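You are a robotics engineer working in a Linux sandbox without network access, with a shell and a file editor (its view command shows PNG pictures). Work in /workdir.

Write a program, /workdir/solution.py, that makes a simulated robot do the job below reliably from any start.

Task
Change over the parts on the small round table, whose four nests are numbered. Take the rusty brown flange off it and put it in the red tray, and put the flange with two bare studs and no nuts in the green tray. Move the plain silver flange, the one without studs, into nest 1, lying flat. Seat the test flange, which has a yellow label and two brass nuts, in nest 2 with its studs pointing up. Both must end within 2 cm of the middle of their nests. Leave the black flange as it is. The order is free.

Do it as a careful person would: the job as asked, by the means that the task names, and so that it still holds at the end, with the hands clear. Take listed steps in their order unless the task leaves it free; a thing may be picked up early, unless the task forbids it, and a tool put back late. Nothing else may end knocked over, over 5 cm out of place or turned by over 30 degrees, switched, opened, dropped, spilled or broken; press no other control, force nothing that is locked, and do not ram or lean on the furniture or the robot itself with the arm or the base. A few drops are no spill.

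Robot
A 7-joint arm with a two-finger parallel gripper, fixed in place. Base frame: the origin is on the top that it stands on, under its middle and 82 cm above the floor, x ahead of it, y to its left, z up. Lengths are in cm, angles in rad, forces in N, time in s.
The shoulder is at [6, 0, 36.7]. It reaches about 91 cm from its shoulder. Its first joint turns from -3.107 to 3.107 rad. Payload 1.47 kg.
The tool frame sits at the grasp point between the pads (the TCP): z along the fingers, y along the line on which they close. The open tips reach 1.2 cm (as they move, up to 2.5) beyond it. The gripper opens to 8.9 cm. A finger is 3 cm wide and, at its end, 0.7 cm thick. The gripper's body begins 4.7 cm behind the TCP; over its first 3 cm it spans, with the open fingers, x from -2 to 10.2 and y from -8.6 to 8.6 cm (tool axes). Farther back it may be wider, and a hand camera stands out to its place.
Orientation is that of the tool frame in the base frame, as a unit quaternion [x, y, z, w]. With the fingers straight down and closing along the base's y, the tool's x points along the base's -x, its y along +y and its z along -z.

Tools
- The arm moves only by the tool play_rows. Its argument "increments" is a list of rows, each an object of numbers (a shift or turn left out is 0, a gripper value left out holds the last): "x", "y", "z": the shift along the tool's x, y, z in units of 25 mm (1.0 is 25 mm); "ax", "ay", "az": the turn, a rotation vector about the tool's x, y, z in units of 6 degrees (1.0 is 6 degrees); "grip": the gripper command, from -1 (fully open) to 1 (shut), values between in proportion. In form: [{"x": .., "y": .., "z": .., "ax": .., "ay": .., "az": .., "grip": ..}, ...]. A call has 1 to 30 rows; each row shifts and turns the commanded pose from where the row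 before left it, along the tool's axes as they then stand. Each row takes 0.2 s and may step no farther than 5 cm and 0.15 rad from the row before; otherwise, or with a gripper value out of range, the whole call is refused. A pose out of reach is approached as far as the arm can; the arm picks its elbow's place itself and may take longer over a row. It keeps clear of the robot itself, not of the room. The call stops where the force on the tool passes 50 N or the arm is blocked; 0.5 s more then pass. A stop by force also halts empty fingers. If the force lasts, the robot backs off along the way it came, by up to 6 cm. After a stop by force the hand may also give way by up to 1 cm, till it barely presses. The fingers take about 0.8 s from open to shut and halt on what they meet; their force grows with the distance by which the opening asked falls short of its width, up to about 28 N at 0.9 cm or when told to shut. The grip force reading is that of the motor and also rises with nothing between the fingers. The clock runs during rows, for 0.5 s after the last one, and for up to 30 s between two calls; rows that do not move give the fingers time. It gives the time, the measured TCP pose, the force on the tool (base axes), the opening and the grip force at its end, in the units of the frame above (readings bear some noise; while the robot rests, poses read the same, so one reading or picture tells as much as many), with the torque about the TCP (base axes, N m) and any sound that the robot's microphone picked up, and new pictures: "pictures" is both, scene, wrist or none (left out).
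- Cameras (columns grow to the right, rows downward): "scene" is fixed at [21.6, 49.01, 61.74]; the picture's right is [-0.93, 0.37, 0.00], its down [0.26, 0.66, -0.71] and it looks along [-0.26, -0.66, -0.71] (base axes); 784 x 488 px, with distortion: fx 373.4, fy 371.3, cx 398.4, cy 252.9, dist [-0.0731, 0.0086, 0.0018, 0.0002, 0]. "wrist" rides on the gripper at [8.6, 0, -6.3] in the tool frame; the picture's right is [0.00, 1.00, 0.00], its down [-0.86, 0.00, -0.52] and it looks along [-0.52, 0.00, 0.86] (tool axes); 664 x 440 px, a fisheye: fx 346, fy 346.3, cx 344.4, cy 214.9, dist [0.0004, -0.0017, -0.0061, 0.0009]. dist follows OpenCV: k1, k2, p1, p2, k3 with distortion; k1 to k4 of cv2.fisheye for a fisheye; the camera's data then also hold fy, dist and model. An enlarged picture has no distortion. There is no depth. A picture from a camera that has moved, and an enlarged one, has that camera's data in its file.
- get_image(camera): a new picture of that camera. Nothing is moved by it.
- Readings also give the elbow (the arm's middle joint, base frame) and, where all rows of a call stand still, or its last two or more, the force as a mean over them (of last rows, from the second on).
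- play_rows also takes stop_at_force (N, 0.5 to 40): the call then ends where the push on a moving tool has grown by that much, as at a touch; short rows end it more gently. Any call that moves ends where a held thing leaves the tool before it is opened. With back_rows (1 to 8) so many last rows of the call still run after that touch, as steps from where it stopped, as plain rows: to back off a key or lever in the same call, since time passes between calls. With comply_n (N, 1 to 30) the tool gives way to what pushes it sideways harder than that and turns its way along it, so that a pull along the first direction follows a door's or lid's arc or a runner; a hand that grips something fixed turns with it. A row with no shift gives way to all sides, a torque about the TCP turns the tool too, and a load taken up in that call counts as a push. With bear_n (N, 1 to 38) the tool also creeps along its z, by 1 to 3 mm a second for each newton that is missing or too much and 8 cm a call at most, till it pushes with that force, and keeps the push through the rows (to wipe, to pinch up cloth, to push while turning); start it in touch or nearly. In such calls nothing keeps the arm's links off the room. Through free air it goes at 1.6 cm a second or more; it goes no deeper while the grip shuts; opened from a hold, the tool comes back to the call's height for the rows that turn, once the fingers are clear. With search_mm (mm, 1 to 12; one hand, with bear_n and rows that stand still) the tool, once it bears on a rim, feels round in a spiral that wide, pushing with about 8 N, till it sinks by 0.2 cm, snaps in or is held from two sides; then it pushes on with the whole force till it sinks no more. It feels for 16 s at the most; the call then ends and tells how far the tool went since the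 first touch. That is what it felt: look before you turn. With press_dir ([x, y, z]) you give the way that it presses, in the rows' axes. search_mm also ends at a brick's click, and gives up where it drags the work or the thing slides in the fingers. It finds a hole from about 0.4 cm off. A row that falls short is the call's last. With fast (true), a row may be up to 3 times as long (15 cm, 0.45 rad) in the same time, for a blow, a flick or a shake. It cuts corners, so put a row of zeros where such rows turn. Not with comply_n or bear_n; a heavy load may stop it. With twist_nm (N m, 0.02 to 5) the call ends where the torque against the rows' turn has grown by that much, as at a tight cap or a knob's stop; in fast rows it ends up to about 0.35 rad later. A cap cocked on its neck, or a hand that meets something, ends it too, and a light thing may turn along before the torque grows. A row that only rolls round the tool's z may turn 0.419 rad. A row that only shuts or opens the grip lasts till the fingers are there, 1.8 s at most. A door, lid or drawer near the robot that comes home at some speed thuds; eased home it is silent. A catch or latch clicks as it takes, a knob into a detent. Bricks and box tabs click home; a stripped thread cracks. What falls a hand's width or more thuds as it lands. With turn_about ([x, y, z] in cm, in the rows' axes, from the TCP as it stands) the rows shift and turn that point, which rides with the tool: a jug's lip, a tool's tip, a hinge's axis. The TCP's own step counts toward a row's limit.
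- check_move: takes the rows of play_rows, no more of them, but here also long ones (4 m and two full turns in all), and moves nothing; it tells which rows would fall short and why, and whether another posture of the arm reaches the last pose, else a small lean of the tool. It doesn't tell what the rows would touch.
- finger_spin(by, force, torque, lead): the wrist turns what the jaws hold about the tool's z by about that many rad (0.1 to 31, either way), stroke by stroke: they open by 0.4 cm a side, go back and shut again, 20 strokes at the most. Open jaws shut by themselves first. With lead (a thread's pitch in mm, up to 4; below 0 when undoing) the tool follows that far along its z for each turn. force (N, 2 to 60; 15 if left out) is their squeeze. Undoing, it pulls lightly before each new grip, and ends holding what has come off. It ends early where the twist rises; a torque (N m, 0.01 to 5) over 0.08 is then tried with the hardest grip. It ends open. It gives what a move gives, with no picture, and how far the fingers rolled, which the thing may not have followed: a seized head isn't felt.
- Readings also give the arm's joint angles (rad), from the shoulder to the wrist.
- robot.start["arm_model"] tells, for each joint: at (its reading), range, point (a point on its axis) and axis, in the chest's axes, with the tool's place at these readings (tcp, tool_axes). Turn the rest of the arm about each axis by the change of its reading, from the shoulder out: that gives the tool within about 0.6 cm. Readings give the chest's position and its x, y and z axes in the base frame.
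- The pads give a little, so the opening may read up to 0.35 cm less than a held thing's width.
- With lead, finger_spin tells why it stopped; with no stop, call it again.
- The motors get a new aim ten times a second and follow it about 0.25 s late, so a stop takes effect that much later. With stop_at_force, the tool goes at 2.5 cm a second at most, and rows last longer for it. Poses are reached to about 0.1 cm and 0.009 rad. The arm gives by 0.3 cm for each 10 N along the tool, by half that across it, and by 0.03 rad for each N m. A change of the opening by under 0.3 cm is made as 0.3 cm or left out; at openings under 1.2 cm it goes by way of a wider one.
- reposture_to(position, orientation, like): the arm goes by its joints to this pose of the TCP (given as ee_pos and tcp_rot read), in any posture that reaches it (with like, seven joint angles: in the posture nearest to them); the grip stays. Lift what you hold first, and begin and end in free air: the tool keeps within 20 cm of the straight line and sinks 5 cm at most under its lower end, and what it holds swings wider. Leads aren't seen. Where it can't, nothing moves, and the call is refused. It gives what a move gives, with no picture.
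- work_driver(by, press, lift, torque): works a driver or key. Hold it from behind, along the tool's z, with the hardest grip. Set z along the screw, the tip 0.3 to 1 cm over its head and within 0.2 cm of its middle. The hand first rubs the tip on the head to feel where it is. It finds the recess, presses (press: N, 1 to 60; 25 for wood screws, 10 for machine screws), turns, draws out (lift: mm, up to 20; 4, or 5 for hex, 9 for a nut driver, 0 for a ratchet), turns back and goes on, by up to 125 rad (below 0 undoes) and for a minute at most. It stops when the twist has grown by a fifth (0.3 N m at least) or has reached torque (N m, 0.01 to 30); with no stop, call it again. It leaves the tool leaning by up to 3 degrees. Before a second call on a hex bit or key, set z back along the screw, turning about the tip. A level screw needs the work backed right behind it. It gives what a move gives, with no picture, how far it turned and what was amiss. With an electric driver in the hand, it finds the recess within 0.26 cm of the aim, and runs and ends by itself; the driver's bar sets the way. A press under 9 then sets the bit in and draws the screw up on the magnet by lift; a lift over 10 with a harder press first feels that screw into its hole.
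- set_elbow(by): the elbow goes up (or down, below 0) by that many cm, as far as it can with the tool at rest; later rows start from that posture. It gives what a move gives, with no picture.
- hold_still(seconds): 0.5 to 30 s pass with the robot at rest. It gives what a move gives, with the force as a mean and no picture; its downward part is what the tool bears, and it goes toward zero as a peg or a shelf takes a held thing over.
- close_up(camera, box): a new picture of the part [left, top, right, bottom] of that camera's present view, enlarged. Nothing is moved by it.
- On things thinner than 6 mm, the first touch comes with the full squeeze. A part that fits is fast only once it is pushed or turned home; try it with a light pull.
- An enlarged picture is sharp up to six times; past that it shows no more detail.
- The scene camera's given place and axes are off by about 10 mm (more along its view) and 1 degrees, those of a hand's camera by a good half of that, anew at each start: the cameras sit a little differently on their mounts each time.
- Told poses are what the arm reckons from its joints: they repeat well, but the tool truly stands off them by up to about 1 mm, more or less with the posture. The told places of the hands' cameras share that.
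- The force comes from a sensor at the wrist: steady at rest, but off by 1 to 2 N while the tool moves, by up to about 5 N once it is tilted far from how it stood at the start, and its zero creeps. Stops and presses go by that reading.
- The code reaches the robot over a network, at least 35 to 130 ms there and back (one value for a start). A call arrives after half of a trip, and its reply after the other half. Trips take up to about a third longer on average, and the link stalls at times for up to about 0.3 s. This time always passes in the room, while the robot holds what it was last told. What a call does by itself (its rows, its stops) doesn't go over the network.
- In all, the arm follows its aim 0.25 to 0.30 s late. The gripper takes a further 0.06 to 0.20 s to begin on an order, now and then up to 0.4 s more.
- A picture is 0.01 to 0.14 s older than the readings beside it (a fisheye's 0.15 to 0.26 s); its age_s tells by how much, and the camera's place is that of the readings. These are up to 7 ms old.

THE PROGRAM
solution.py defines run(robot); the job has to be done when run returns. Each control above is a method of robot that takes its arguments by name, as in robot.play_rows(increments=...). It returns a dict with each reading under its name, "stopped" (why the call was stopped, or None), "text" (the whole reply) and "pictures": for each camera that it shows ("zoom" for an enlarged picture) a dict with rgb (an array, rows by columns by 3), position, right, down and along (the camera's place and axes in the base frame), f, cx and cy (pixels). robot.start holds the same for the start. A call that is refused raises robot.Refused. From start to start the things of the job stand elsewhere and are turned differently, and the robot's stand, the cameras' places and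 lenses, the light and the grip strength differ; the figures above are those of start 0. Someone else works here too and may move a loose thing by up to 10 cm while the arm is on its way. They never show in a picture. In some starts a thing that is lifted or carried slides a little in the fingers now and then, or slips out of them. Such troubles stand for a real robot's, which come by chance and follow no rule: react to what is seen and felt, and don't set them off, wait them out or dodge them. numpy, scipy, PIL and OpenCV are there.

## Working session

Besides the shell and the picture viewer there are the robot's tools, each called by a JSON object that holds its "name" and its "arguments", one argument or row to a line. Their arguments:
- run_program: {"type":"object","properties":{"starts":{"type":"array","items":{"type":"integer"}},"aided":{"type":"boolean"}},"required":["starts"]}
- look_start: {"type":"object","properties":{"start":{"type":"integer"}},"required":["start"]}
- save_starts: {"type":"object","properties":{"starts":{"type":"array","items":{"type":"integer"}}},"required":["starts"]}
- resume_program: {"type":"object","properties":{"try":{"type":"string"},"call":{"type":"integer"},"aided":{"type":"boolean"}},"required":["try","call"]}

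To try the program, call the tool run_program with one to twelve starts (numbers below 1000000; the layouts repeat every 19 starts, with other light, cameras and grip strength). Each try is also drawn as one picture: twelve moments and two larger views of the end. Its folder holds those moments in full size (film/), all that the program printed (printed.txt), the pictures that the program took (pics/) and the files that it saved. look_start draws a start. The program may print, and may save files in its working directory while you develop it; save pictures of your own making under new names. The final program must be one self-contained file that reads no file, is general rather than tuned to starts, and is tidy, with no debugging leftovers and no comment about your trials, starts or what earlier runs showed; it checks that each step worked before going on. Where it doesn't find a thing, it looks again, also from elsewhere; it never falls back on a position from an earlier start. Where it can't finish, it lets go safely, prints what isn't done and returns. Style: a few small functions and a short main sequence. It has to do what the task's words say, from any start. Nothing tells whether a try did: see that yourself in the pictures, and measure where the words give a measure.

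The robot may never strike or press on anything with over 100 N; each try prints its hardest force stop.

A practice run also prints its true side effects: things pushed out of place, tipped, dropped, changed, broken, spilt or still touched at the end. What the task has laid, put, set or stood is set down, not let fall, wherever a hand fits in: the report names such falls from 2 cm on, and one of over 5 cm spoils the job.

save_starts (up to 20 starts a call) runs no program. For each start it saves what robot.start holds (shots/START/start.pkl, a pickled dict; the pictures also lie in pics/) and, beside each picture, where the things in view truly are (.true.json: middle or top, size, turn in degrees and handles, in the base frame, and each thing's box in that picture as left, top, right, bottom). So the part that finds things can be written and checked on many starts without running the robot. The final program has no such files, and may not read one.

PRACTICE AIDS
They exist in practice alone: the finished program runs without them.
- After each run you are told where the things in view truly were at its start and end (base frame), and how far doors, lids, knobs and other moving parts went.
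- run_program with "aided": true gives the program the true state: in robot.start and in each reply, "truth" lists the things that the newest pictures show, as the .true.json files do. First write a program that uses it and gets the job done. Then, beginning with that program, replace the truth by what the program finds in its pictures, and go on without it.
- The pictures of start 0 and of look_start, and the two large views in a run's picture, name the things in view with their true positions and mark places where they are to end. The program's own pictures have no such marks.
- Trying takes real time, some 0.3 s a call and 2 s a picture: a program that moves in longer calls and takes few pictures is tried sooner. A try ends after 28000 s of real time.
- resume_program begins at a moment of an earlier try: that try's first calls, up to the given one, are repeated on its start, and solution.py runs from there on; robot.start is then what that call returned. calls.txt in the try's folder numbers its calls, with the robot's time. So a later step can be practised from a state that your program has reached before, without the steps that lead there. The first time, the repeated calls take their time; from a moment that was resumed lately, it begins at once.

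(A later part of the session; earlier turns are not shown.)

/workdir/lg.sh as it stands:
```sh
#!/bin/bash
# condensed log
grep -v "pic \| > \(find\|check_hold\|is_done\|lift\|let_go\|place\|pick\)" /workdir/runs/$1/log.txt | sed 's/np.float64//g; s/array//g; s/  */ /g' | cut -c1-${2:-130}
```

{"name": "run_program", "arguments": {
  "starts": [300,301,302,303,304,305,306,307,308,309,310,311]
}}

```text
start 300: the program ran to its end; ended at 479 s after 224 calls; force stops 0; side effects: none; picture: runs/024_start300/film.png
truly, at the start (base frame, cm): rusty flange middle [47.5, -28.7, 7.1], turned 180.0 degrees; red scrap tray top [32.7, -3.7, 0.3], turned -107.0 degrees; zinc-plated flange middle [60.3, -41.5, 7.1], turned 90.0 degrees; round table nest one top [47.5, -28.7, 6.8], turned 180.0 degrees; bare studded flange middle [34.7, -41.2, 8.5], turned -90.0 degrees; green tray top [66.3, -10.1, 0.3], turned 104.0 degrees; studded test flange middle [90.3, -2.6, 1.7], turned 180.0 degrees; round table nest two top [34.7, -41.5, 6.8], turned -90.0 degrees; blackened flange middle [47.5, -54.3, 7.1], turned 0.0 degrees; small round table middle [47.5, -41.5, 6.2], turned to -0.0 degrees (shut 0.0, open 360.0); round table power switch middle [25.2, -23.1, 5.2], turned to 0.0 degrees (shut 0.0, open 90.0); round table index button middle [19.1, -23.1, 4.5], slid to -0.0 (shut 0.0, open 0.4); scale power button middle [7.8, -43.6, 4.1], slid to -0.0 (shut 0.0, open 0.4); stud middle [7.5, -31.1, 2.0], turned -177.0 degrees; steel cup middle [7.0, -31.0, 2.5], turned 180.0 degrees; stud middle [7.0, -31.7, 1.1], turned 85.0 degrees
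truly, at the end (base frame, cm): rusty flange middle [33.8, 0.3, 0.7], turned -150.0 degrees; red scrap tray top [32.7, -3.7, 0.3], turned -107.0 degrees; zinc-plated flange middle [47.7, -28.8, 7.1], turned 179.0 degrees; round table nest one top [47.5, -28.7, 6.8], turned 180.0 degrees; bare studded flange middle [66.0, -8.2, 2.1], turned 0.0 degrees; green tray top [66.3, -10.1, 0.3], turned 104.0 degrees; studded test flange middle [34.8, -41.6, 8.5], turned 90.0 degrees; round table nest two top [34.7, -41.5, 6.8], turned -90.0 degrees; blackened flange middle [47.5, -54.3, 7.1], turned 0.0 degrees; brass nut middle [34.8, -37.0, 7.8], turned 90.0 degrees; brass nut middle [34.8, -46.2, 7.8], turned 90.0 degrees; round table power switch middle [25.2, -23.1, 5.2], turned to 0.0 degrees (shut 0.0, open 90.0); round table index button middle [19.1, -23.1, 4.5], slid to -0.0 (shut 0.0, open 0.4); small round table middle [47.5, -41.5, 6.2], turned to -0.0 degrees (shut 0.0, open 360.0); scale power button middle [7.8, -43.6, 4.1], slid to -0.0 (shut 0.0, open 0.4); stud middle [7.5, -31.1, 2.0], turned -177.0 degrees
truly, parts that move: small round table turns from 0 (shut) to 360 (open) degrees: -0 at the start, -0 to -0 on the way, -0 at the end; round table power switch turns from 0 (shut) to 90 (open) degrees: 0 at the start, 0 to 0 on the way, 0 at the end; round table index button slides from 0 (shut) to 4 (open) mm: -0 at the start, -0 to -0 on the way, -0 at the end; scale power button slides from 0 (shut) to 4 (open) mm: -0 at the start, -0 to -0 on the way, -0 at the end; scale pan slides from 0 (shut) to 8 (open) mm: -0 at the start, -0 to -0 on the way, -0 at the end; scale tare button slides from 0 (shut) to 4 (open) mm: -0 at the start, -0 to -0 on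 the way, -0 at the end
  479 All four flanges are in place.

start 301: the program ran to its end; ended at 466 s after 211 calls; force stops 0; side effects: none; picture: runs/024_start301/film.png
truly, at the start (base frame, cm): rusty flange middle [66.5, -30.2, 7.3], turned 26.0 degrees; red scrap tray top [35.9, -2.9, 0.3], turned -87.0 degrees; zinc-plated flange middle [77.9, -37.7, 7.1], turned 89.0 degrees; round table nest one top [67.5, -28.7, 6.8], turned 180.0 degrees; bare studded flange middle [54.8, -41.2, 8.5], turned -90.0 degrees; green tray top [92.4, -18.8, 0.3], turned 175.0 degrees; studded test flange middle [83.5, 5.2, 1.7], turned 180.0 degrees; round table nest two top [54.7, -41.5, 6.8], turned -90.0 degrees; blackened flange middle [71.2, -51.9, 7.1], turned 56.0 degrees; round table power switch middle [45.2, -23.1, 5.2], turned to 0.0 degrees (shut 0.0, open 90.0); round table index button middle [39.1, -23.1, 4.5], slid to -0.0 (shut 0.0, open 0.4); stud middle [27.5, -31.1, 2.0], turned -177.0 degrees; stud middle [27.0, -28.8, 1.1], turned 85.0 degrees; stud middle [26.1, -30.0, 2.1], turned -2.0 degrees; steel cup middle [27.0, -31.0, 2.5], turned 180.0 degrees; red scrap tray middle [35.9, -2.9, 4.5], turned -87.0 degrees
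truly, at the end (base frame, cm): rusty flange middle [36.2, -5.0, 0.7], turned -30.0 degrees; red scrap tray top [35.9, -2.9, 0.3], turned -87.0 degrees; zinc-plated flange middle [67.6, -28.8, 7.1], turned 179.0 degrees; round table nest one top [67.5, -28.7, 6.8], turned 180.0 degrees; bare studded flange middle [86.5, -18.2, 2.1], turned -29.0 degrees; green tray top [92.4, -18.8, 0.3], turned 175.0 degrees; studded test flange middle [54.8, -41.5, 8.5], turned 90.0 degrees; round table nest two top [54.7, -41.5, 6.8], turned -90.0 degrees; blackened flange middle [71.2, -51.9, 7.1], turned 56.0 degrees; round table index button middle [39.1, -23.1, 4.5], slid to -0.0 (shut 0.0, open 0.4); round table power switch middle [45.2, -23.1, 5.2], turned to 0.0 degrees (shut 0.0, open 90.0); brass nut middle [54.8, -36.9, 7.8], turned 90.0 degrees; stud middle [27.5, -31.1, 2.0], turned -177.0 degrees; stud middle [26.1, -30.0, 2.1], turned -2.0 degrees; steel cup middle [27.0, -31.0, 2.5], turned 180.0 degrees; stud middle [27.0, -28.8, 1.1], turned 85.0 degrees
truly, parts that move: round table power switch turns from 0 (shut) to 90 (open) degrees: 0 at the start, 0 to 0 on the way, 0 at the end; round table index button slides from 0 (shut) to 4 (open) mm: -0 at the start, -0 to -0 on the way, -0 at the end; small round table turns from 0 (shut) to 360 (open) degrees: 0 at the start, 0 to 0 on the way, 0 at the end; scale power button slides from 0 (shut) to 4 (open) mm: -0 at the start, -0 to -0 on the way, -0 at the end; scale pan slides from 0 (shut) to 8 (open) mm: -0 at the start, -0 to -0 on the way, -0 at the end; scale tare button slides from 0 (shut) to 4 (open) mm: -0 at the start, -0 to -0 on the way, -0 at the end; gauge plunger slides from 0 (shut) to 70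 (open) mm: 0 at the start, 0 to 0 on the way, 0 at the end
  232 ! stopped in row 4: the held thing left the tool; the commanded pose is now the measured one [] [78.14, -37.66, 10.67] [-0.9, 1.2, -1.1] [-0.143, 1.452, -0.698, 0.7
  232 Trouble: the flange slipped out
  272 ! stopped in row 5: the held thing left the tool; the commanded pose is now the measured one [] [75.75, -35.16, 13.86] [-0.8, 1.6, -0.4] [-0.115, 1.079, -0.466, 1.3
  272 Trouble: the flange slipped out
  466 All four flanges are in place.

start 302: the program ran to its end; ended at 518 s after 216 calls; force stops 0; side effects: none; picture: runs/024_start302/film.png
truly, at the start (base frame, cm): rusty flange middle [30.6, -0.9, 7.1], turned 72.0 degrees; red scrap tray top [0.7, -46.1, 0.3], turned -75.0 degrees; zinc-plated flange middle [41.5, 15.3, 7.1], turned 180.0 degrees; round table nest one top [28.7, 2.5, 6.8], turned -90.0 degrees; bare studded flange middle [42.0, -10.2, 8.5], turned 177.0 degrees; green tray top [24.8, 36.5, 0.3], turned -97.0 degrees; studded test flange middle [-4.9, 37.4, 1.7], turned -90.0 degrees; round table nest two top [41.5, -10.3, 6.8], turned 0.0 degrees; blackened flange middle [54.3, 2.5, 7.1], turned 90.0 degrees; scale power button middle [43.6, -37.2, 4.1], slid to -0.0 (shut 0.0, open 0.4); round table power switch middle [23.1, -19.8, 5.2], turned to 0.0 degrees (shut 0.0, open 90.0); round table index button middle [23.1, -25.9, 4.5], slid to -0.0 (shut 0.0, open 0.4); scale pan middle [54.2, -35.0, 4.9], slid to -0.0 (shut 0.0, open 0.8); scale tare button middle [43.6, -41.8, 4.1], slid to -0.0 (shut 0.0, open 0.4); gauge plunger middle [50.3, -56.5, 20.7], slid to 0.0 (shut 0.0, open 7.0); counting scale middle [50.7, -35.0, 1.8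], turned -90.0 degrees
truly, at the end (base frame, cm): rusty flange middle [1.2, -48.1, 0.7], turned -90.0 degrees; red scrap tray top [0.7, -46.1, 0.3], turned -75.0 degrees; zinc-plated flange middle [28.8, 2.5, 7.1], turned -91.0 degrees; round table nest one top [28.7, 2.5, 6.8], turned -90.0 degrees; bare studded flange middle [24.6, 34.8, 2.1], turned -120.0 degrees; green tray top [24.8, 36.5, 0.3], turned -97.0 degrees; studded test flange middle [41.6, -10.2, 8.5], turned 180.0 degrees; round table nest two top [41.5, -10.3, 6.8], turned 0.0 degrees; blackened flange middle [54.3, 2.5, 7.1], turned 90.0 degrees; brass nut middle [46.2, -10.2, 7.8], turned 180.0 degrees; brass nut middle [37.0, -10.2, 7.8], turned 180.0 degrees; small round table middle [41.5, 2.5, 6.2], turned to 0.0 degrees (shut 0.0, open 360.0); round table power switch middle [23.1, -19.8, 5.2], turned to 0.0 degrees (shut 0.0, open 90.0); scale pan middle [54.2, -35.0, 4.9], slid to -0.0 (shut 0.0, open 0.8); round table index button middle [23.1, -25.9, 4.5], slid to -0.0 (shut 0.0, open 0.4)
truly, parts that move: scale power button slides from 0 (shut) to 4 (open) mm: -0 at the start, -0 to -0 on the way, -0 at the end; round table power switch turns from 0 (shut) to 90 (open) degrees: 0 at the start, 0 to 0 on the way, 0 at the end; round table index button slides from 0 (shut) to 4 (open) mm: -0 at the start, -0 to -0 on the way, -0 at the end; scale pan slides from 0 (shut) to 8 (open) mm: -0 at the start, -0 to -0 on the way, -0 at the end; scale tare button slides from 0 (shut) to 4 (open) mm: -0 at the start, -0 to -0 on the way, -0 at the end; gauge plunger slides from 0 (shut) to 70 (open) mm: 0 at the start, 0 to 0 on the way, 0 at the end; small round table turns from 0 (shut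) to 360 (open) degrees: 0 at the start, 0 to 0 on the way, 0 at the end
  517 All four flanges are in place.

start 303: the program ran to its end; ended at 847 s after 374 calls; force stops 0; side effects: none; picture: runs/024_start303/film.png
truly, at the start (base frame, cm): rusty flange middle [32.0, 6.4, 7.1], turned 105.0 degrees; red scrap tray top [-0.7, -38.9, 0.3], turned -102.0 degrees; zinc-plated flange middle [41.5, 15.3, 7.1], turned 180.0 degrees; round table nest one top [28.7, 2.5, 6.8], turned -90.0 degrees; bare studded flange middle [45.7, -7.3, 8.5], turned 115.0 degrees; green tray top [21.8, 36.7, 0.3], turned -91.0 degrees; studded test flange middle [-0.5, 38.5, 1.7], turned -90.0 degrees; round table nest two top [41.5, -10.3, 6.8], turned 0.0 degrees; blackened flange middle [54.3, 2.5, 7.1], turned 90.0 degrees; small round table middle [41.5, 2.5, 6.2], turned to -0.0 degrees (shut 0.0, open 360.0)
truly, at the end (base frame, cm): rusty flange middle [0.2, -34.9, 0.7], turned 90.0 degrees; red scrap tray top [-0.7, -38.9, 0.3], turned -102.0 degrees; zinc-plated flange middle [28.8, 2.6, 7.1], turned -91.0 degrees; round table nest one top [28.7, 2.5, 6.8], turned -90.0 degrees; bare studded flange middle [21.8, 34.9, 2.1], turned -120.0 degrees; green tray top [21.8, 36.7, 0.3], turned -91.0 degrees; studded test flange middle [41.6, -10.2, 8.5], turned 179.0 degrees; round table nest two top [41.5, -10.3, 6.8], turned 0.0 degrees; blackened flange middle [54.3, 2.5, 7.1], turned 90.0 degrees; brass nut middle [46.2, -10.3, 7.8], turned 179.0 degrees; brass nut middle [37.0, -10.1, 7.8], turned 179.0 degrees; small round table middle [41.5, 2.5, 6.2], turned to 0.0 degrees (shut 0.0, open 360.0); round table power switch middle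 [23.1, -19.8, 5.2], turned to 0.0 degrees (shut 0.0, open 90.0); scale pan middle [54.2, -35.0, 4.9], slid to -0.0 (shut 0.0, open 0.8); round table index button middle [23.1, -25.9, 4.5], slid to -0.0 (shut 0.0, open 0.4)
truly, parts that move: small round table turns from 0 (shut) to 360 (open) degrees: -0 at the start, -0 to -0 on the way, 0 at the end; round table power switch turns from 0 (shut) to 90 (open) degrees: 0 at the start, 0 to 0 on the way, 0 at the end; round table index button slides from 0 (shut) to 4 (open) mm: -0 at the start, -0 to -0 on the way, -0 at the end; scale power button slides from 0 (shut) to 4 (open) mm: -0 at the start, -0 to -0 on the way, -0 at the end; scale pan slides from 0 (shut) to 8 (open) mm: -0 at the start, -0 to -0 on the way, -0 at the end; gauge plunger slides from 0 (shut) to 70 (open) mm: 0 at the start, 0 to 0 on the way, 0 at the end; scale tare button slides from 0 (shut) to 4 (open) mm: -0 at the start, -0 to -0 on the way, -0 at the end
   82 ! stopped in row 11: the held thing left the tool; the commanded pose is now the measured one [] [36.22, 5.07, 12.11] [0.2, -0.1, 0.0] [0.215, -0.047, -0.052, 2.834
   82 Trouble: the flange slipped out
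  127 ! stopped in row 5: the held thing left the tool; the commanded pose is now the measured one [] [36.77, 4.42, 12.01] [-0.2, 0.0, -0.1] [0.171, -0.03, -0.028, 2.819,
  127 Trouble: the flange slipped out
  164 Trouble: the rusty flange is no longer where it was
  410 ! stopped in row 5: the held thing left the tool; the commanded pose is now the measured one [] [39.94, 13.42, 12.21] [0.7, -0.1, 0.0] [-0.075, 0.113, 0.431, 2.637,
  410 Trouble: the flange slipped out
  511 ! stopped in row 4: the held thing left the tool; the commanded pose is now the measured one [] [41.56, 2.52, 9.9] [0.4, 0.2, 0.3] [0.476, 0.182, -0.367, 2.655, 0.2
  511 Trouble: the flange slipped out
  665 ! stopped in row 4: the held thing left the tool; the commanded pose is now the measured one [] [4.09, 38.7, 12.18] [0.9, -0.3, 0.1] [0.78, 0.234, 0.784, 2.545, -0.
  665 Trouble: the flange slipped out
  708 ! stopped in row 4: the held thing left the tool; the commanded pose is now the measured one [] [4.09, 38.96, 12.13] [1.1, -0.2, 0.2] [1.4, 0.169, 0.206, 2.548, -0.
  708 Trouble: the flange slipped out
  847 All four flanges are in place.

start 304: the program ran to its end; ended at 484 s after 213 calls; force stops 0; side effects: none; picture: runs/024_start304/film.png
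truly, at the start (base frame, cm): rusty flange middle [30.9, -2.6, 7.4], turned -126.0 degrees; red scrap tray top [6.0, -34.2, 0.3], turned 104.0 degrees; zinc-plated flange middle [41.5, 10.3, 7.1], turned 180.0 degrees; round table nest one top [28.7, -2.5, 6.8], turned -90.0 degrees; bare studded flange middle [44.7, -11.2, 8.8], turned 116.0 degrees; green tray top [20.8, 23.4, 0.3], turned -88.0 degrees; studded test flange middle [-6.1, 31.6, 1.7], turned -90.0 degrees; round table nest two top [41.5, -15.3, 6.8], turned 0.0 degrees; blackened flange middle [54.3, -2.5, 7.1], turned 90.0 degrees; scale power button middle [43.6, -42.2, 4.1], slid to -0.0 (shut 0.0, open 0.4); scale pan middle [54.2, -40.0, 4.9], slid to -0.0 (shut 0.0, open 0.8); counting scale middle [50.7, -40.0, 1.8], turned -90.0 degrees; scale tare button middle [43.6, -46.8, 4.1], slid to -0.0 (shut 0.0, open 0.4); gauge plunger middle [50.3, -61.5, 20.7], slid to 0.0 (shut 0.0, open 7.0); round table power switch middle [23.1, -24.8, 5.2], turned to 0.0 degrees (shut 0.0, open 90.0); round table index button middle [23.1, -30.9, 4.5], slid to -0.0 (shut 0.0, open 0.4)
truly, at the end (base frame, cm): rusty flange middle [5.1, -30.4, 0.7], turned 90.0 degrees; red scrap tray top [6.0, -34.2, 0.3], turned 104.0 degrees; zinc-plated flange middle [28.8, -2.6, 7.1], turned 91.0 degrees; round table nest one top [28.7, -2.5, 6.8], turned -90.0 degrees; bare studded flange middle [20.8, 27.6, 2.1], turned -89.0 degrees; green tray top [20.8, 23.4, 0.3], turned -88.0 degrees; studded test flange middle [41.6, -15.2, 8.5], turned 179.0 degrees; round table nest two top [41.5, -15.3, 6.8], turned 0.0 degrees; blackened flange middle [54.3, -2.5, 7.1], turned 90.0 degrees; brass nut middle [46.2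, -15.3, 7.8], turned 179.0 degrees; brass nut middle [37.0, -15.2, 7.8], turned 179.0 degrees; small round table middle [41.5, -2.5, 6.2], turned to 0.0 degrees (shut 0.0, open 360.0); round table power switch middle [23.1, -24.8, 5.2], turned to 0.0 degrees (shut 0.0, open 90.0); round table index button middle [23.1, -30.9, 4.5], slid to -0.0 (shut 0.0, open 0.4); scale pan middle [54.2, -40.0, 4.9], slid to -0.0 (shut 0.0, open 0.8)
truly, parts that move: scale power button slides from 0 (shut) to 4 (open) mm: -0 at the start, -0 to -0 on the way, -0 at the end; scale pan slides from 0 (shut) to 8 (open) mm: -0 at the start, -0 to -0 on the way, -0 at the end; scale tare button slides from 0 (shut) to 4 (open) mm: -0 at the start, -0 to -0 on the way, -0 at the end; gauge plunger slides from 0 (shut) to 70 (open) mm: 0 at the start, 0 to 0 on the way, 0 at the end; round table power switch turns from 0 (shut) to 90 (open) degrees: 0 at the start, 0 to 0 on the way, 0 at the end; round table index button slides from 0 (shut) to 4 (open) mm: -0 at the start, -0 to -0 on the way, -0 at the end; small round table turns from 0 (shut) to 360 (open) degrees: -0 at the start, -0 to -0 on the way, 0 at the end
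   52 Trouble: the rusty flange is no longer where it was
  348 ! stopped in row 4: the held thing left the tool; the commanded pose is now the measured one [] [-2.08, 33.2, 12.2] [-0.4, 0.7, 0.5] [1.346, 0.047, 0.452, 2.717, -0
  348 Trouble: the flange slipped out
  484 All four flanges are in place.

start 305: the program ran to its end; ended at 491 s after 211 calls; force stops 1, the hardest at 50 N; side effects: none; picture: runs/024_start305/film.png
truly, at the start (base frame, cm): rusty flange middle [28.7, -2.5, 7.1], turned -90.0 degrees; zinc-plated flange middle [41.5, 10.3, 7.1], turned 180.0 degrees; round table nest one top [28.7, -2.5, 6.8], turned -90.0 degrees; bare studded flange middle [44.8, -12.3, 8.5], turned -154.0 degrees; green tray top [22.1, 35.5, 0.3], turned -101.0 degrees; studded test flange middle [-1.0, 38.6, 1.7], turned -90.0 degrees; round table nest two top [41.5, -15.3, 6.8], turned 0.0 degrees; blackened flange middle [54.3, -2.5, 7.1], turned 90.0 degrees; small round table middle [41.5, -2.5, 6.2], turned to -0.0 degrees (shut 0.0, open 360.0); grey tray middle [50.0, 34.0, 2.0], turned -90.0 degrees; green tray middle [22.1, 35.5, 2.0], turned -101.0 degrees
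truly, at the end (base frame, cm): rusty flange middle [4.5, -43.3, 0.7], turned -90.0 degrees; red scrap tray top [1.6, -40.2, 0.3], turned 132.0 degrees; zinc-plated flange middle [28.8, -2.6, 7.1], turned 91.0 degrees; round table nest one top [28.7, -2.5, 6.8], turned -90.0 degrees; bare studded flange middle [21.8, 33.8, 2.1], turned -120.0 degrees; green tray top [22.1, 35.5, 0.3], turned -101.0 degrees; studded test flange middle [41.7, -15.3, 8.5], turned 178.0 degrees; round table nest two top [41.5, -15.3, 6.8], turned 0.0 degrees; blackened flange middle [54.3, -2.5, 7.1], turned 90.0 degrees; brass nut middle [46.3, -15.4, 7.8], turned 178.0 degrees; brass nut middle [37.1, -15.1, 7.8], turned 178.0 degrees; small round table middle [41.5, -2.5, 6.2], turned to -0.0 degrees (shut 0.0, open 360.0); round table power switch middle [23.1, -24.8, 5.2], turned to 0.0 degrees (shut 0.0, open 90.0); round table index button middle [23.1, -30.9, 4.5], slid to -0.0 (shut 0.0, open 0.4); scale pan middle [54.2, -40.0, 4.9], slid to -0.0 (shut 0.0, open 0.8)
truly, parts that move: small round table turns from 0 (shut) to 360 (open) degrees: -0 at the start, -0 to -0 on the way, -0 at the end; round table power switch turns from 0 (shut) to 90 (open) degrees: 0 at the start, 0 to 0 on the way, 0 at the end; round table index button slides from 0 (shut) to 4 (open) mm: -0 at the start, -0 to -0 on the way, -0 at the end; scale power button slides from 0 (shut) to 4 (open) mm: -0 at the start, -0 to -0 on the way, -0 at the end; scale pan slides from 0 (shut) to 8 (open) mm: -0 at the start, -0 to -0 on the way, -0 at the end; scale tare button slides from 0 (shut) to 4 (open) mm: -0 at the start, -0 to -0 on the way, -0 at the end; gauge plunger slides from 0 (shut) to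 70 (open) mm: 0 at the start, 0 to 0 on the way, 0 at the end
  491 All four flanges are in place.

start 306: the program ran to its end; ended at 578 s after 257 calls; force stops 0; side effects: none; picture: runs/024_start306/film.png
truly, at the start (base frame, cm): rusty flange middle [31.1, -2.8, 7.4], turned 20.0 degrees; red scrap tray top [0.5, -35.6, 0.3], turned -94.0 degrees; zinc-plated flange middle [41.5, 10.3, 7.1], turned 180.0 degrees; round table nest one top [28.7, -2.5, 6.8], turned -90.0 degrees; bare studded flange middle [42.1, -17.9, 8.9], turned 131.0 degrees; green tray top [24.6, 21.1, 0.3], turned -8.0 degrees; studded test flange middle [3.8, 27.1, 1.7], turned -90.0 degrees; round table nest two top [41.5, -15.3, 6.8], turned 0.0 degrees; blackened flange middle [54.3, -2.5, 7.1], turned 90.0 degrees; small round table middle [41.5, -2.5, 6.2], turned to 0.0 degrees (shut 0.0, open 360.0); round table power switch middle [23.1, -24.8, 5.2], turned to 0.0 degrees (shut 0.0, open 90.0); green tray middle [24.6, 21.1, 2.0], turned -8.0 degrees; round table index button middle [23.1, -30.9, 4.5], slid to -0.0 (shut 0.0, open 0.4)
truly, at the end (base frame, cm): rusty flange middle [0.3, -37.7, 0.7], turned -89.0 degrees; red scrap tray top [0.4, -35.6, 0.3], turned -94.0 degrees; zinc-plated flange middle [28.7, -2.7, 7.1], turned 90.0 degrees; round table nest one top [28.7, -2.5, 6.8], turned -90.0 degrees; bare studded flange middle [23.0, 21.4, 2.1], turned -120.0 degrees; green tray top [25.0, 20.8, 0.3], turned -9.0 degrees; studded test flange middle [41.5, -15.3, 8.5], turned 179.0 degrees; round table nest two top [41.5, -15.3, 6.8], turned 0.0 degrees; blackened flange middle [54.3, -2.5, 7.1], turned 90.0 degrees; brass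 nut middle [46.1, -15.4, 7.8], turned 179.0 degrees; brass nut middle [36.9, -15.2, 7.8], turned 179.0 degrees; small round table middle [41.5, -2.5, 6.2], turned to 0.0 degrees (shut 0.0, open 360.0); round table power switch middle [23.1, -24.8, 5.2], turned to 0.0 degrees (shut 0.0, open 90.0); round table index button middle [23.1, -30.9, 4.5], slid to -0.0 (shut 0.0, open 0.4); scale pan middle [54.2, -40.0, 4.9], slid to -0.0 (shut 0.0, open 0.8)
truly, parts that move: small round table turns from 0 (shut) to 360 (open) degrees: 0 at the start, 0 to 0 on the way, 0 at the end; round table power switch turns from 0 (shut) to 90 (open) degrees: 0 at the start, 0 to 0 on the way, 0 at the end; round table index button slides from 0 (shut) to 4 (open) mm: -0 at the start, -0 to -0 on the way, -0 at the end; scale power button slides from 0 (shut) to 4 (open) mm: -0 at the start, -0 to -0 on the way, -0 at the end; scale pan slides from 0 (shut) to 8 (open) mm: -0 at the start, -0 to -0 on the way, -0 at the end; scale tare button slides from 0 (shut) to 4 (open) mm: -0 at the start, -0 to -0 on the way, -0 at the end; gauge plunger slides from 0 (shut) to 70 (open) mm: 0 at the start, 0 to 0 on the way, 0 at the end
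   59 ! stopped in row 4: the held thing left the tool; the commanded pose is now the measured one [] [31.15, -2.66, 10.23] [0.1, -0.4, 0.2] [0.164, -0.117, -0.36, 3.032,
   59 Trouble: the flange slipped out
   92 Trouble: the rusty flange is no longer where it was
  446 ! stopped in row 16: the held thing left the tool; the commanded pose is now the measured one [] [37.05, 17.49, 12.53] [0.2, -0.5, 0.3] [0.19, 0.07, 0.311, 2.67, -0
  446 Trouble: the flange slipped out
  578 All four flanges are in place.

start 307: the program ran to its end; ended at 611 s after 267 calls; force stops 0; side effects: none; picture: runs/024_start307/film.png
truly, at the start (base frame, cm): rusty flange middle [28.4, 19.0, 7.4], turned -18.0 degrees; red scrap tray top [7.1, -30.6, 0.3], turned -162.0 degrees; zinc-plated flange middle [38.1, 32.6, 7.1], turned 180.0 degrees; round table nest one top [28.7, 17.5, 6.8], turned -90.0 degrees; bare studded flange middle [42.0, 3.9, 8.7], turned -77.0 degrees; green tray top [23.9, 39.9, 0.3], turned -82.0 degrees; studded test flange middle [0.1, 41.2, 1.7], turned -90.0 degrees; round table nest two top [41.5, 4.7, 6.8], turned 0.0 degrees; blackened flange middle [54.3, 17.5, 7.1], turned 90.0 degrees; green tray middle [23.9, 39.9, 2.0], turned -82.0 degrees; brass nut middle [0.1, 36.6, 1.0], turned -90.0 degrees; brass nut middle [0.1, 45.8, 1.0], turned -90.0 degrees; small round table middle [41.5, 17.5, 6.2], turned to -0.0 degrees (shut 0.0, open 360.0)
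truly, at the end (base frame, cm): rusty flange middle [3.1, -31.8, 0.7], turned -120.0 degrees; red scrap tray top [7.1, -30.6, 0.3], turned -162.0 degrees; zinc-plated flange middle [28.7, 17.6, 7.1], turned -90.0 degrees; round table nest one top [28.7, 17.5, 6.8], turned -90.0 degrees; bare studded flange middle [23.5, 42.0, 2.1], turned -89.0 degrees; green tray top [23.9, 39.9, 0.3], turned -82.0 degrees; studded test flange middle [41.6, 4.8, 8.5], turned 179.0 degrees; round table nest two top [41.5, 4.7, 6.8], turned 0.0 degrees; blackened flange middle [54.3, 17.5, 7.1], turned 90.0 degrees; brass nut middle [46.2, 4.7, 7.8], turned 179.0 degrees; brass nut middle [37.0, 4.9, 7.8], turned 179.0 degrees; small round table middle [41.5, 17.5, 6.2], turned to -0.0 degrees (shut 0.0, open 360.0); round table power switch middle [23.1, -4.8, 5.2], turned to 0.0 degrees (shut 0.0, open 90.0); scale pan middle [54.2, -20.0, 4.9], slid to -0.0 (shut 0.0, open 0.8)
truly, parts that move: small round table turns from 0 (shut) to 360 (open) degrees: -0 at the start, -0 to -0 on the way, -0 at the end; round table power switch turns from 0 (shut) to 90 (open) degrees: 0 at the start, 0 to 0 on the way, 0 at the end; round table index button slides from 0 (shut) to 4 (open) mm: -0 at the start, -0 to -0 on the way, -0 at the end; scale power button slides from 0 (shut) to 4 (open) mm: -0 at the start, -0 to -0 on the way, -0 at the end; scale pan slides from 0 (shut) to 8 (open) mm: -0 at the start, -0 to -0 on the way, -0 at the end; scale tare button slides from 0 (shut) to 4 (open) mm: -0 at the start, -0 to -0 on the way, -0 at the end; gauge plunger slides from 0 (shut) to 70 (open) mm: 0 at the start, 0 to 0 on the way, 0 at the end
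  121 Trouble: the rusty flange is no longer where it was
  611 All four flanges are in place.

start 308: the program ran to its end; ended at 487 s after 210 calls; force stops 0; side effects: none; picture: runs/024_start308/film.png
truly, at the start (base frame, cm): rusty flange middle [32.2, 1.5, 7.1], turned 158.0 degrees; red scrap tray top [2.8, -37.7, 0.3], turned -165.0 degrees; zinc-plated flange middle [38.3, 12.3, 7.1], turned 180.0 degrees; round table nest one top [28.7, -2.5, 6.8], turned -90.0 degrees; bare studded flange middle [44.5, -12.1, 8.7], turned 90.0 degrees; green tray top [27.4, 37.8, 0.3], turned -83.0 degrees; studded test flange middle [7.6, 36.4, 1.7], turned -90.0 degrees; round table nest two top [41.5, -15.3, 6.8], turned 0.0 degrees; blackened flange middle [54.3, -2.5, 7.1], turned 90.0 degrees; small round table middle [41.5, -2.5, 6.2], turned to -0.0 degrees (shut 0.0, open 360.0); grey tray middle [50.0, 34.0, 2.0], turned -90.0 degrees; green tray middle [27.4, 37.8, 2.0], turned -83.0 degrees
truly, at the end (base frame, cm): rusty flange middle [-1.2, -38.9, 0.7], turned 60.0 degrees; red scrap tray top [2.8, -37.7, 0.3], turned -165.0 degrees; zinc-plated flange middle [28.9, -2.4, 7.1], turned 90.0 degrees; round table nest one top [28.7, -2.5, 6.8], turned -90.0 degrees; bare studded flange middle [27.4, 38.2, 2.1], turned -120.0 degrees; green tray top [27.4, 37.8, 0.3], turned -83.0 degrees; studded test flange middle [41.6, -15.2, 8.5], turned 180.0 degrees; round table nest two top [41.5, -15.3, 6.8], turned 0.0 degrees; blackened flange middle [54.3, -2.5, 7.1], turned 90.0 degrees; brass nut middle [46.2, -15.3, 7.8], turned 180.0 degrees; brass nut middle [37.0, -15.2, 7.8], turned 180.0 degrees; small round table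 middle [41.5, -2.5, 6.2], turned to -0.0 degrees (shut 0.0, open 360.0); round table power switch middle [23.1, -24.8, 5.2], turned to 0.0 degrees (shut 0.0, open 90.0); round table index button middle [23.1, -30.9, 4.5], slid to -0.0 (shut 0.0, open 0.4); scale pan middle [54.2, -40.0, 4.9], slid to -0.0 (shut 0.0, open 0.8)
truly, parts that move: small round table turns from 0 (shut) to 360 (open) degrees: -0 at the start, -0 to -0 on the way, -0 at the end; round table power switch turns from 0 (shut) to 90 (open) degrees: 0 at the start, 0 to 0 on the way, 0 at the end; round table index button slides from 0 (shut) to 4 (open) mm: -0 at the start, -0 to -0 on the way, -0 at the end; scale power button slides from 0 (shut) to 4 (open) mm: -0 at the start, -0 to -0 on the way, -0 at the end; scale pan slides from 0 (shut) to 8 (open) mm: -0 at the start, -0 to -0 on the way, -0 at the end; scale tare button slides from 0 (shut) to 4 (open) mm: -0 at the start, -0 to -0 on the way, -0 at the end; gauge plunger slides from 0 (shut) to 70 (open) mm: 0 at the start, 0 to 0 on the way, 0 at the end
  487 All four flanges are in place.

start 309: the program ran to its end; ended at 579 s after 251 calls; force stops 0; side effects: none; picture: runs/024_start309/film.png
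truly, at the start (base frame, cm): rusty flange middle [30.7, 14.4, 7.1], turned -122.0 degrees; zinc-plated flange middle [38.2, 32.4, 7.1], turned 180.0 degrees; round table nest one top [28.7, 17.5, 6.8], turned -90.0 degrees; bare studded flange middle [37.3, 1.7, 8.5], turned -179.0 degrees; green tray top [25.7, 48.1, 0.3], turned 84.0 degrees; studded test flange middle [8.2, 41.8, 1.7], turned -90.0 degrees; round table nest two top [41.5, 4.7, 6.8], turned 0.0 degrees; blackened flange middle [54.3, 17.5, 7.1], turned 90.0 degrees; small round table middle [41.5, 17.5, 6.2], turned to -0.0 degrees (shut 0.0, open 360.0); round table power switch middle [23.1, -4.8, 5.2], turned to 0.0 degrees (shut 0.0, open 90.0); green tray middle [25.7, 48.1, 2.0], turned 84.0 degrees; grey tray middle [50.0, 54.0, 2.0], turned -90.0 degrees
truly, at the end (base frame, cm): rusty flange middle [10.5, -33.5, 0.7], turned 120.0 degrees; zinc-plated flange middle [28.7, 17.6, 7.1], turned -90.0 degrees; round table nest one top [28.7, 17.5, 6.8], turned -90.0 degrees; bare studded flange middle [26.1, 50.3, 2.1], turned -90.0 degrees; green tray top [25.7, 48.1, 0.3], turned 84.0 degrees; studded test flange middle [41.7, 4.8, 8.5], turned 178.0 degrees; round table nest two top [41.5, 4.7, 6.8], turned 0.0 degrees; blackened flange middle [54.3, 17.5, 7.1], turned 90.0 degrees; brass nut middle [46.3, 4.6, 7.8], turned 178.0 degrees; brass nut middle [37.1, 4.9, 7.8], turned 178.0 degrees; small round table middle [41.5, 17.5, 6.2], turned to 0.0 degrees (shut 0.0, open 360.0); round table power switch middle [23.1, -4.8, 5.2], turned to 0.0 degrees (shut 0.0, open 90.0); scale pan middle [54.2, -20.0, 4.9], slid to -0.0 (shut 0.0, open 0.8)
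truly, parts that move: small round table turns from 0 (shut) to 360 (open) degrees: -0 at the start, -0 to -0 on the way, 0 at the end; round table power switch turns from 0 (shut) to 90 (open) degrees: 0 at the start, 0 to 0 on the way, 0 at the end; round table index button slides from 0 (shut) to 4 (open) mm: -0 at the start, -0 to -0 on the way, -0 at the end; scale power button slides from 0 (shut) to 4 (open) mm: -0 at the start, -0 to -0 on the way, -0 at the end; scale pan slides from 0 (shut) to 8 (open) mm: -0 at the start, -0 to -0 on the way, -0 at the end; scale tare button slides from 0 (shut) to 4 (open) mm: -0 at the start, -0 to -0 on the way, -0 at the end; gauge plunger slides from 0 (shut) to 70 (open) mm: 0 at the start, 0 to 0 on the way, 0 at the end
  122 Trouble: the rusty flange is no longer where it was
  579 All four flanges are in place.

start 310: the program ran to its end; ended at 651 s after 299 calls; force stops 0; side effects: none; picture: runs/024_start310/film.png
truly, at the start (base frame, cm): rusty flange middle [28.7, 17.5, 7.1], turned -90.0 degrees; zinc-plated flange middle [41.5, 30.3, 7.1], turned 180.0 degrees; round table nest one top [28.7, 17.5, 6.8], turned -90.0 degrees; bare studded flange middle [44.9, 7.6, 8.5], turned 69.0 degrees; green tray top [22.8, 42.3, 0.3], turned 93.0 degrees; studded test flange middle [0.1, 33.0, 1.7], turned -90.0 degrees; round table nest two top [41.5, 4.7, 6.8], turned 0.0 degrees; blackened flange middle [54.3, 17.5, 7.1], turned 90.0 degrees; small round table middle [41.5, 17.5, 6.2], turned to -0.0 degrees (shut 0.0, open 360.0); round table power switch middle [23.1, -4.8, 5.2], turned to 0.0 degrees (shut 0.0, open 90.0); round table index button middle [23.1, -10.9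, 4.5], slid to -0.0 (shut 0.0, open 0.4); green tray middle [22.8, 42.3, 2.0], turned 93.0 degrees
truly, at the end (base frame, cm): rusty flange middle [5.6, -32.2, 0.7], turned 90.0 degrees; zinc-plated flange middle [28.8, 17.6, 7.1], turned -90.0 degrees; round table nest one top [28.7, 17.5, 6.8], turned -90.0 degrees; bare studded flange middle [22.9, 40.5, 2.1], turned 60.0 degrees; green tray top [22.8, 42.3, 0.3], turned 93.0 degrees; studded test flange middle [41.6, 4.7, 8.5], turned -180.0 degrees; round table nest two top [41.5, 4.7, 6.8], turned 0.0 degrees; blackened flange middle [54.3, 17.5, 7.1], turned 90.0 degrees; brass nut middle [46.2, 4.7, 7.8], turned -180.0 degrees; brass nut middle [37.0, 4.7, 7.8], turned -180.0 degrees; small round table middle [41.5, 17.5, 6.2], turned to 0.0 degrees (shut 0.0, open 360.0); round table power switch middle [23.1, -4.8, 5.2], turned to 0.0 degrees (shut 0.0, open 90.0); scale pan middle [54.2, -20.0, 4.9], slid to -0.0 (shut 0.0, open 0.8)
truly, parts that move: small round table turns from 0 (shut) to 360 (open) degrees: -0 at the start, -0 to -0 on the way, 0 at the end; round table power switch turns from 0 (shut) to 90 (open) degrees: 0 at the start, 0 to 0 on the way, 0 at the end; round table index button slides from 0 (shut) to 4 (open) mm: -0 at the start, -0 to -0 on the way, -0 at the end; scale power button slides from 0 (shut) to 4 (open) mm: -0 at the start, -0 to -0 on the way, -0 at the end; scale pan slides from 0 (shut) to 8 (open) mm: -0 at the start, -0 to -0 on the way, -0 at the end; scale tare button slides from 0 (shut) to 4 (open) mm: -0 at the start, -0 to -0 on the way, -0 at the end; gauge plunger slides from 0 (shut) to 70 (open) mm: 0 at the start, 0 to 0 on the way, 0 at the end
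  247 Trouble: the bare-studded flange is no longer where it was
  396 ! stopped in row 13: the held thing left the tool; the commanded pose is now the measured one [] [30.68, 19.34, 12.59] [0.0, 0.4, 0.1] [0.71, -0.054, -0.047, 2.824,
  396 Trouble: the flange slipped out
  515 ! stopped in row 9: the held thing left the tool; the commanded pose is now the measured one [] [28.57, 25.98, 12.97] [-0.8, -0.1, -0.3] [0.559, 0.038, 0.295, 2.672
  515 Trouble: the flange slipped out
  651 All four flanges are in place.

start 311: the program ran to its end; ended at 432 s after 175 calls; force stops 0; side effects: none; picture: runs/024_start311/film.png
truly, at the start (base frame, cm): rusty flange middle [31.3, 13.2, 7.1], turned -41.0 degrees; red scrap tray top [2.5, -32.1, 0.3], turned -12.0 degrees; zinc-plated flange middle [41.5, 30.3, 7.1], turned 180.0 degrees; round table nest one top [28.7, 17.5, 6.8], turned -90.0 degrees; bare studded flange middle [44.5, 8.4, 8.7], turned -97.0 degrees; green tray top [3.4, 55.8, 0.3], turned -86.0 degrees; studded test flange middle [5.3, 25.5, 1.7], turned -90.0 degrees; round table nest two top [41.5, 4.7, 6.8], turned 0.0 degrees; blackened flange middle [54.3, 17.5, 7.1], turned 90.0 degrees; brass nut middle [5.3, 30.1, 1.0], turned -90.0 degrees; brass nut middle [5.3, 20.9, 1.0], turned -90.0 degrees; small round table middle [41.5, 17.5, 6.2], turned to 0.0 degrees (shut 0.0, open 360.0)
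truly, at the end (base frame, cm): rusty flange middle [6.3, -33.1, 0.7], turned -59.0 degrees; red scrap tray top [2.5, -32.1, 0.3], turned -12.0 degrees; zinc-plated flange middle [28.8, 17.7, 7.1], turned -91.0 degrees; round table nest one top [28.7, 17.5, 6.8], turned -90.0 degrees; bare studded flange middle [3.6, 53.9, 2.1], turned 90.0 degrees; green tray top [3.4, 55.8, 0.3], turned -86.0 degrees; studded test flange middle [41.7, 4.8, 8.5], turned 178.0 degrees; round table nest two top [41.5, 4.7, 6.8], turned 0.0 degrees; blackened flange middle [54.3, 17.5, 7.1], turned 90.0 degrees; brass nut middle [46.3, 4.6, 7.8], turned 178.0 degrees; brass nut middle [37.1, 5.0, 7.8], turned 178.0 degrees; small round table middle [41.5, 17.5, 6.2], turned to 0.0 degrees (shut 0.0, open 360.0); round table power switch middle [23.1, -4.8, 5.2], turned to 0.0 degrees (shut 0.0, open 90.0)
truly, parts that move: small round table turns from 0 (shut) to 360 (open) degrees: 0 at the start, 0 to 0 on the way, 0 at the end; round table power switch turns from 0 (shut) to 90 (open) degrees: 0 at the start, 0 to 0 on the way, 0 at the end; round table index button slides from 0 (shut) to 4 (open) mm: -0 at the start, -0 to -0 on the way, -0 at the end; scale power button slides from 0 (shut) to 4 (open) mm: -0 at the start, -0 to -0 on the way, -0 at the end; scale pan slides from 0 (shut) to 8 (open) mm: -0 at the start, -0 to -0 on the way, -0 at the end; gauge plunger slides from 0 (shut) to 70 (open) mm: 0 at the start, 0 to 0 on the way, 0 at the end; scale tare button slides from 0 (shut) to 4 (open) mm: -0 at the start, -0 to -0 on the way, -0 at the end
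  432 All four flanges are in place.
```

```bash
cd /workdir; python audit.py $(cd runs; ls -d 024_*); ./lg.sh 024_start305 150; echo; ./lg.sh 024_start306 150 | sed -n '18,70p'
```

```text
024_start300 
024_start301 
024_start302 
024_start303 
024_start304 
024_start305 
024_start306 
024_start307 
024_start308 
024_start309 
024_start310 
024_start311 
 20 find_table ([41.38, -2.59, 6.8, 179.75, 0.0], ([0.06, 0.3 , 0.42]), {'green tray': [22.04, 35.86, 0.0, 78.59, 0.0], 'red tray': [0.99, -40.79, 0.0
 36 find [1.58, -40.32, 0.0, 131.57, 0.0]
 50 find [28.6, -2.6, 6.87, 89.59, 0.49]
 50 grasp cost ((7.1), (0.9), ([ 28.6, -2.6, 8.6, -83.8, 0. , 0.2]))
 68 check_hold ([-0.06, 0.14, 1.77, -179.77, 0.26], 7.07, [-0.1, 0.2, -2.2])
 72 check_hold ([-0.27, 0.09, 1.75, -179.88, 0.22], 7.07, [-0.1, 0.2, -2.0])
 74 check_hold ([-0.24, 0.11, 1.76, -179.75, 0.57], 7.07, [0.0, 0.1, -2.1])
 78 felt short 0.96 [41.62, -2.5, 8.98] [0.0, 0.1, -2.1]
 92 find [41.42, -2.6, 7.14, -0.19, 1.08]
 100 find [1.55, -40.35, 0.0, 131.53, 0.0]
 100 is_done False
 101 find [1.57, -40.35, 0.0, 131.56, 0.0]
 114 find [41.42, -2.59, 7.15, -0.22, 0.99]
 114 grasp cost ((7.1), (0.2), ([41.4, -2.6, 8.6, 4. , 0. , -0. ]))
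 128 check_hold ([-0.0, 0.12, 1.48, -0.06, 0.32], 7.07, [0.0, 0.2, -2.0])
 134 check_hold ([0.25, 0.14, 1.47, -0.15, 0.42], 7.07, [0.0, 0.3, -1.8])
 138 check_hold ([0.19, 0.18, 1.44, -0.13, 0.03], 7.07, [0.0, 0.2, -1.8])
 143 felt short 0.98 [4.42, -43.13, 2.27] [-0.1, 0.1, -1.8]
 156 find [4.32, -43.37, 0.38, 89.54, 0.54]
 159 find [1.51, -40.38, 0.0, 131.61, 0.0]
 159 is_done True
 169 find [22.04, 35.39, 0.0, 78.56, 0.0]
 180 find [44.7, -12.4, 6.89, 25.4, 1.08]
 180 grasp cost ((7.1), (0.8), ([ 44.7, -12.4, 8.6, 34.2, -0. , 0.4]))
 192 felt short 0.12 [44.68, -12.35, 9.36] [-0.1, -0.1, -2.6]
 194 check_hold ([-0.13, 0.1, 1.77, -8.56, 0.94], 7.24, [-0.2, 0.3, -2.6])
 197 check_hold ([-0.17, 0.14, 1.81, -9.56, 1.29], 7.24, [0.0, 0.1, -2.6])
 198 check_hold ([-0.14, 0.16, 1.8, -9.71, 0.98], 7.24, [-0.1, 0.2, -2.5])
 203 felt short 0.89 [41.55, -2.44, 8.99] [0.0, 0.1, -2.6]
 216 find [41.55, -2.56, 7.14, 178.87, 0.93]
 222 find [22.04, 35.42, 0.0, 78.56, 0.0]
 222 is_done False
 224 find [22.05, 35.38, 0.0, 78.57, 0.0]
 236 find [41.56, -2.56, 7.12, -0.94, 0.96]
 236 grasp cost ((7.1), (0.2), ([41.6, -2.6, 8.6, 3.2, 0. , -0.9]))
 250 check_hold ([-0.23, 0.13, 1.58, 0.13, 1.59], 7.07, [-0.1, 0.1, -2.5])
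 255 check_hold ([-0.22, 0.0, 1.54, 0.16, 0.69], 7.07, [-0.3, 0.1, -2.5])
 257 check_hold ([-0.26, 0.05, 1.56, 0.28, 0.78], 7.07, [-0.1, 0.1, -2.4])
 262 felt short 0.91 [21.79, 33.69, 2.27] [-0.2, 0.1, -2.4]
 274 find [21.7, 33.69, 0.45, 60.11, 0.28]
 278 find [22.03, 35.4, 0.0, 78.54, 0.0]
 278 is_done True
 294 find [41.39, 10.19, 6.82, -0.76, 0.76]
 294 grasp cost ((7.1), (1.2), ([ 41.4, 10.2, 8.6, -16.8, -0. , 0.8]))
 307 felt short 0.13 [41.31, 10.18, 9.43] [-0.2, 0.0, -2.0]
 309 check_hold ([-0.1, 0.1, 1.83, -0.09, 0.37], 7.11, [0.1, 0.2, -1.9])
 313 check_hold ([0.02, 0.14, 1.82, -0.06, 0.83], 7.11, [-0.2, 0.3, -2.1])
 316 check_hold ([0.03, 0.13, 1.78, 0.15, 0.8], 7.11, [-0.2, 0.2, -2.0])
 320 felt short 0.98 [28.79, -2.52, 8.72] [-0.1, 0.2, -1.9]
 332 find [28.71, -2.64, 6.8, 90.95, 1.13]
 332 seat [ 0.03 0.08 -0.02 -1.16 1. ]
 332 is_done True
 380 find [-1.05, 38.49, 0.03, 89.71, 0.23]
 380 grasp cost ((7.1), (0.9), ([ -1. , 38.5, 1.8, -19.7, 0. , -0.2]))
 396 check_hold ([-0.23, -0.01, 1.75, -10.56, 0.87], 7.24, [-0.3, 0.2, -2.9])
 403 check_hold ([-0.18, 0.19, 1.74, -10.05, 1.94], 7.24, [-0.2, 0.2, -2.9])
 405 check_hold ([-0.15, 0.18, 1.78, -11.25, 0.66], 7.24, [-0.1, -0.1, -2.6])
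 411 felt short 0.25 [41.58, -15.25, 8.69] [-0.2, 0.0, -2.8]
 424 find [41.59, -15.33, 6.87, -2.28, 0.64]
 424 seat [ 0.21 0.03 -0. -2.04 0.52]
 424 is_done True
 438 find [4.35, -43.37, 0.42, 89.58, 0.44]
 442 find [1.55, -40.37, 0.0, 131.58, 0.0]
 442 is_done True
 458 find [21.71, 33.7, 0.45, 60.07, 0.3]
 462 find [22.05, 35.4, 0.0, 78.59, 0.0]
 462 is_done True
 474 find [28.69, -2.64, 6.81, 90.98, 1.31]
 474 seat [ 0.04 0.08 -0.01 -1.21 1.16]
 474 is_done True
 486 find [41.57, -15.34, 6.87, -2.26, 0.62]
 486 seat [ 0.21 0.03 0.01 -2.01 0.5 ]
 486 is_done True
 491 All four flanges are in place.

 151 find [41.59, -2.57, 7.12, -0.93, 0.98]
 158 find [0.48, -35.53, 0.0, 85.65, 0.0]
 158 is_done False
 160 find [0.54, -35.57, 0.0, 85.64, 0.0]
 171 find [41.58, -2.57, 7.13, -0.96, 0.81]
 171 grasp cost ((7.1), (0.2), ([41.6, -2.6, 8.6, 3.1, -0. , 0.5]))
 186 check_hold ([-0.03, -0.02, 1.51, 0.24, 0.13], 7.08, [-0.1, -0.6, -1.7])
 191 check_hold ([0.21, -0.01, 1.62, 0.47, 1.41], 7.08, [-0.2, -0.7, -1.9])
 196 check_hold ([0.14, -0.02, 1.62, 0.61, 1.82], 7.08, [0.0, -0.8, -1.8])
 200 felt short 1.0 [0.41, -37.41, 2.39] [0.1, -0.9, -1.5]
 213 find [0.3, -37.63, 0.41, 90.23, 0.92]
 217 find [0.43, -35.55, 0.0, 85.63, 0.0]
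 217 is_done True
 226 find [24.74, 21.04, 0.0, 171.28, 0.0]
 236 find [42.12, -17.81, 7.17, 131.35, 0.6]
 236 grasp cost ((7.1), (0.2), ([ 42.1, -17.8, 8.6, -22.4, 0. , 0.5]))
 248 felt short 0.16 [42.26, -17.71, 8.6] [0.0, -0.6, 0.3]
 250 felt short 0.17 [42.2, -17.77, 9.39] [-0.1, -0.6, -2.3]
 252 check_hold ([-0.16, -0.02, 1.51, -179.81, 3.57], 7.08, [0.1, -0.8, -2.0])
 255 check_hold ([-0.15, 0.04, 1.51, -179.99, 3.33], 7.08, [0.1, -0.8, -2.1])
 257 check_hold ([-0.15, 0.04, 1.53, -179.88, 2.86], 7.08, [0.2, -0.6, -2.2])
 261 felt short 0.7 [41.65, -2.54, 8.86] [0.2, -0.6, -1.8]
 274 find [41.64, -2.43, 7.13, -1.03, 0.58]
 280 find [24.77, 21.03, 0.0, 171.34, 0.0]
 280 is_done False
 281 find [24.75, 21.04, 0.0, 171.29, 0.0]
 292 find [41.64, -2.43, 7.12, -0.88, 0.3]
 292 grasp cost ((7.1), (0.2), ([41.6, -2.4, 8.6, 3. , 0. , -0.3]))
 305 felt short 0.14 [41.59, -2.38, 9.37] [0.0, -0.7, -2.3]
 306 check_hold ([-0.25, -0.01, 1.55, 0.17, 0.72], 7.08, [0.5, -0.8, -2.1])
 310 check_hold ([-0.19, 0.11, 1.52, 0.46, 0.49], 7.08, [0.0, -0.5, -2.0])
 313 felt short 0.14 [22.8, 21.46, 3.41] [-0.1, -0.7, -2.0]
 313 check_hold ([-0.19, 0.11, 1.51, 0.36, 0.48], 7.08, [-0.1, -0.7, -2.0])
 317 felt short 0.92 [22.77, 21.62, 2.3] [-0.2, -0.8, -1.9]
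 330 find [22.83, 21.58, 0.47, 59.9, 0.44]
 335 find [24.76, 21.05, 0.0, 171.29, 0.0]
 335 is_done True
 348 find [41.54, 10.3, 6.81, -0.57, 0.57]
 348 grasp cost ((7.1), (1.1), ([ 41.5, 10.3, 8.6, -16.8, -0. , 0.6]))
 363 check_hold ([-0.1, 0.02, 1.84, -0.28, 0.67], 7.13, [-0.1, -0.8, -1.3])
 367 check_hold ([-0.26, -0.02, 1.82, 0.04, 0.54], 7.13, [0.1, -0.6, -1.4])
 370 check_hold ([-0.3, 0.0, 1.88, 0.15, 0.53], 7.13, [0.0, -0.9, -1.0])
 374 felt short 0.9 [28.7, -2.71, 8.67] [-0.6, -1.0, -0.1]
 386 find [28.76, -2.6, 6.77, 90.62, 1.51]
 386 seat [ 0.12 0.01 -0.04 -0.97 1.34]
 386 is_done True
 427 find [3.91, 27.14, 0.06, 90.22, 0.93]
 427 grasp cost ((7.1), (1.9), ([ 4.5, 28.3, 1.8, -28.8, 0. , -0.9]))
 443 felt short 0.12 [4.6, 30.32, 3.3] [0.2, -0.6, -2.2]
 443 check_hold ([-1.56, 0.11, 1.9, -25.82, 1.36], 7.13, [0.2, -0.6, -2.2])
 446 ! stopped in row 16: the held thing left the tool; the commanded pose is now the measured one [] [37.05, 17.49, 12.53] [0.2, -0.5, 0.3] [0.19, 0.
 446 Trouble: the flange slipped out
 469 find [32.35, 18.68, 0.46, 52.87, 0.5]
```

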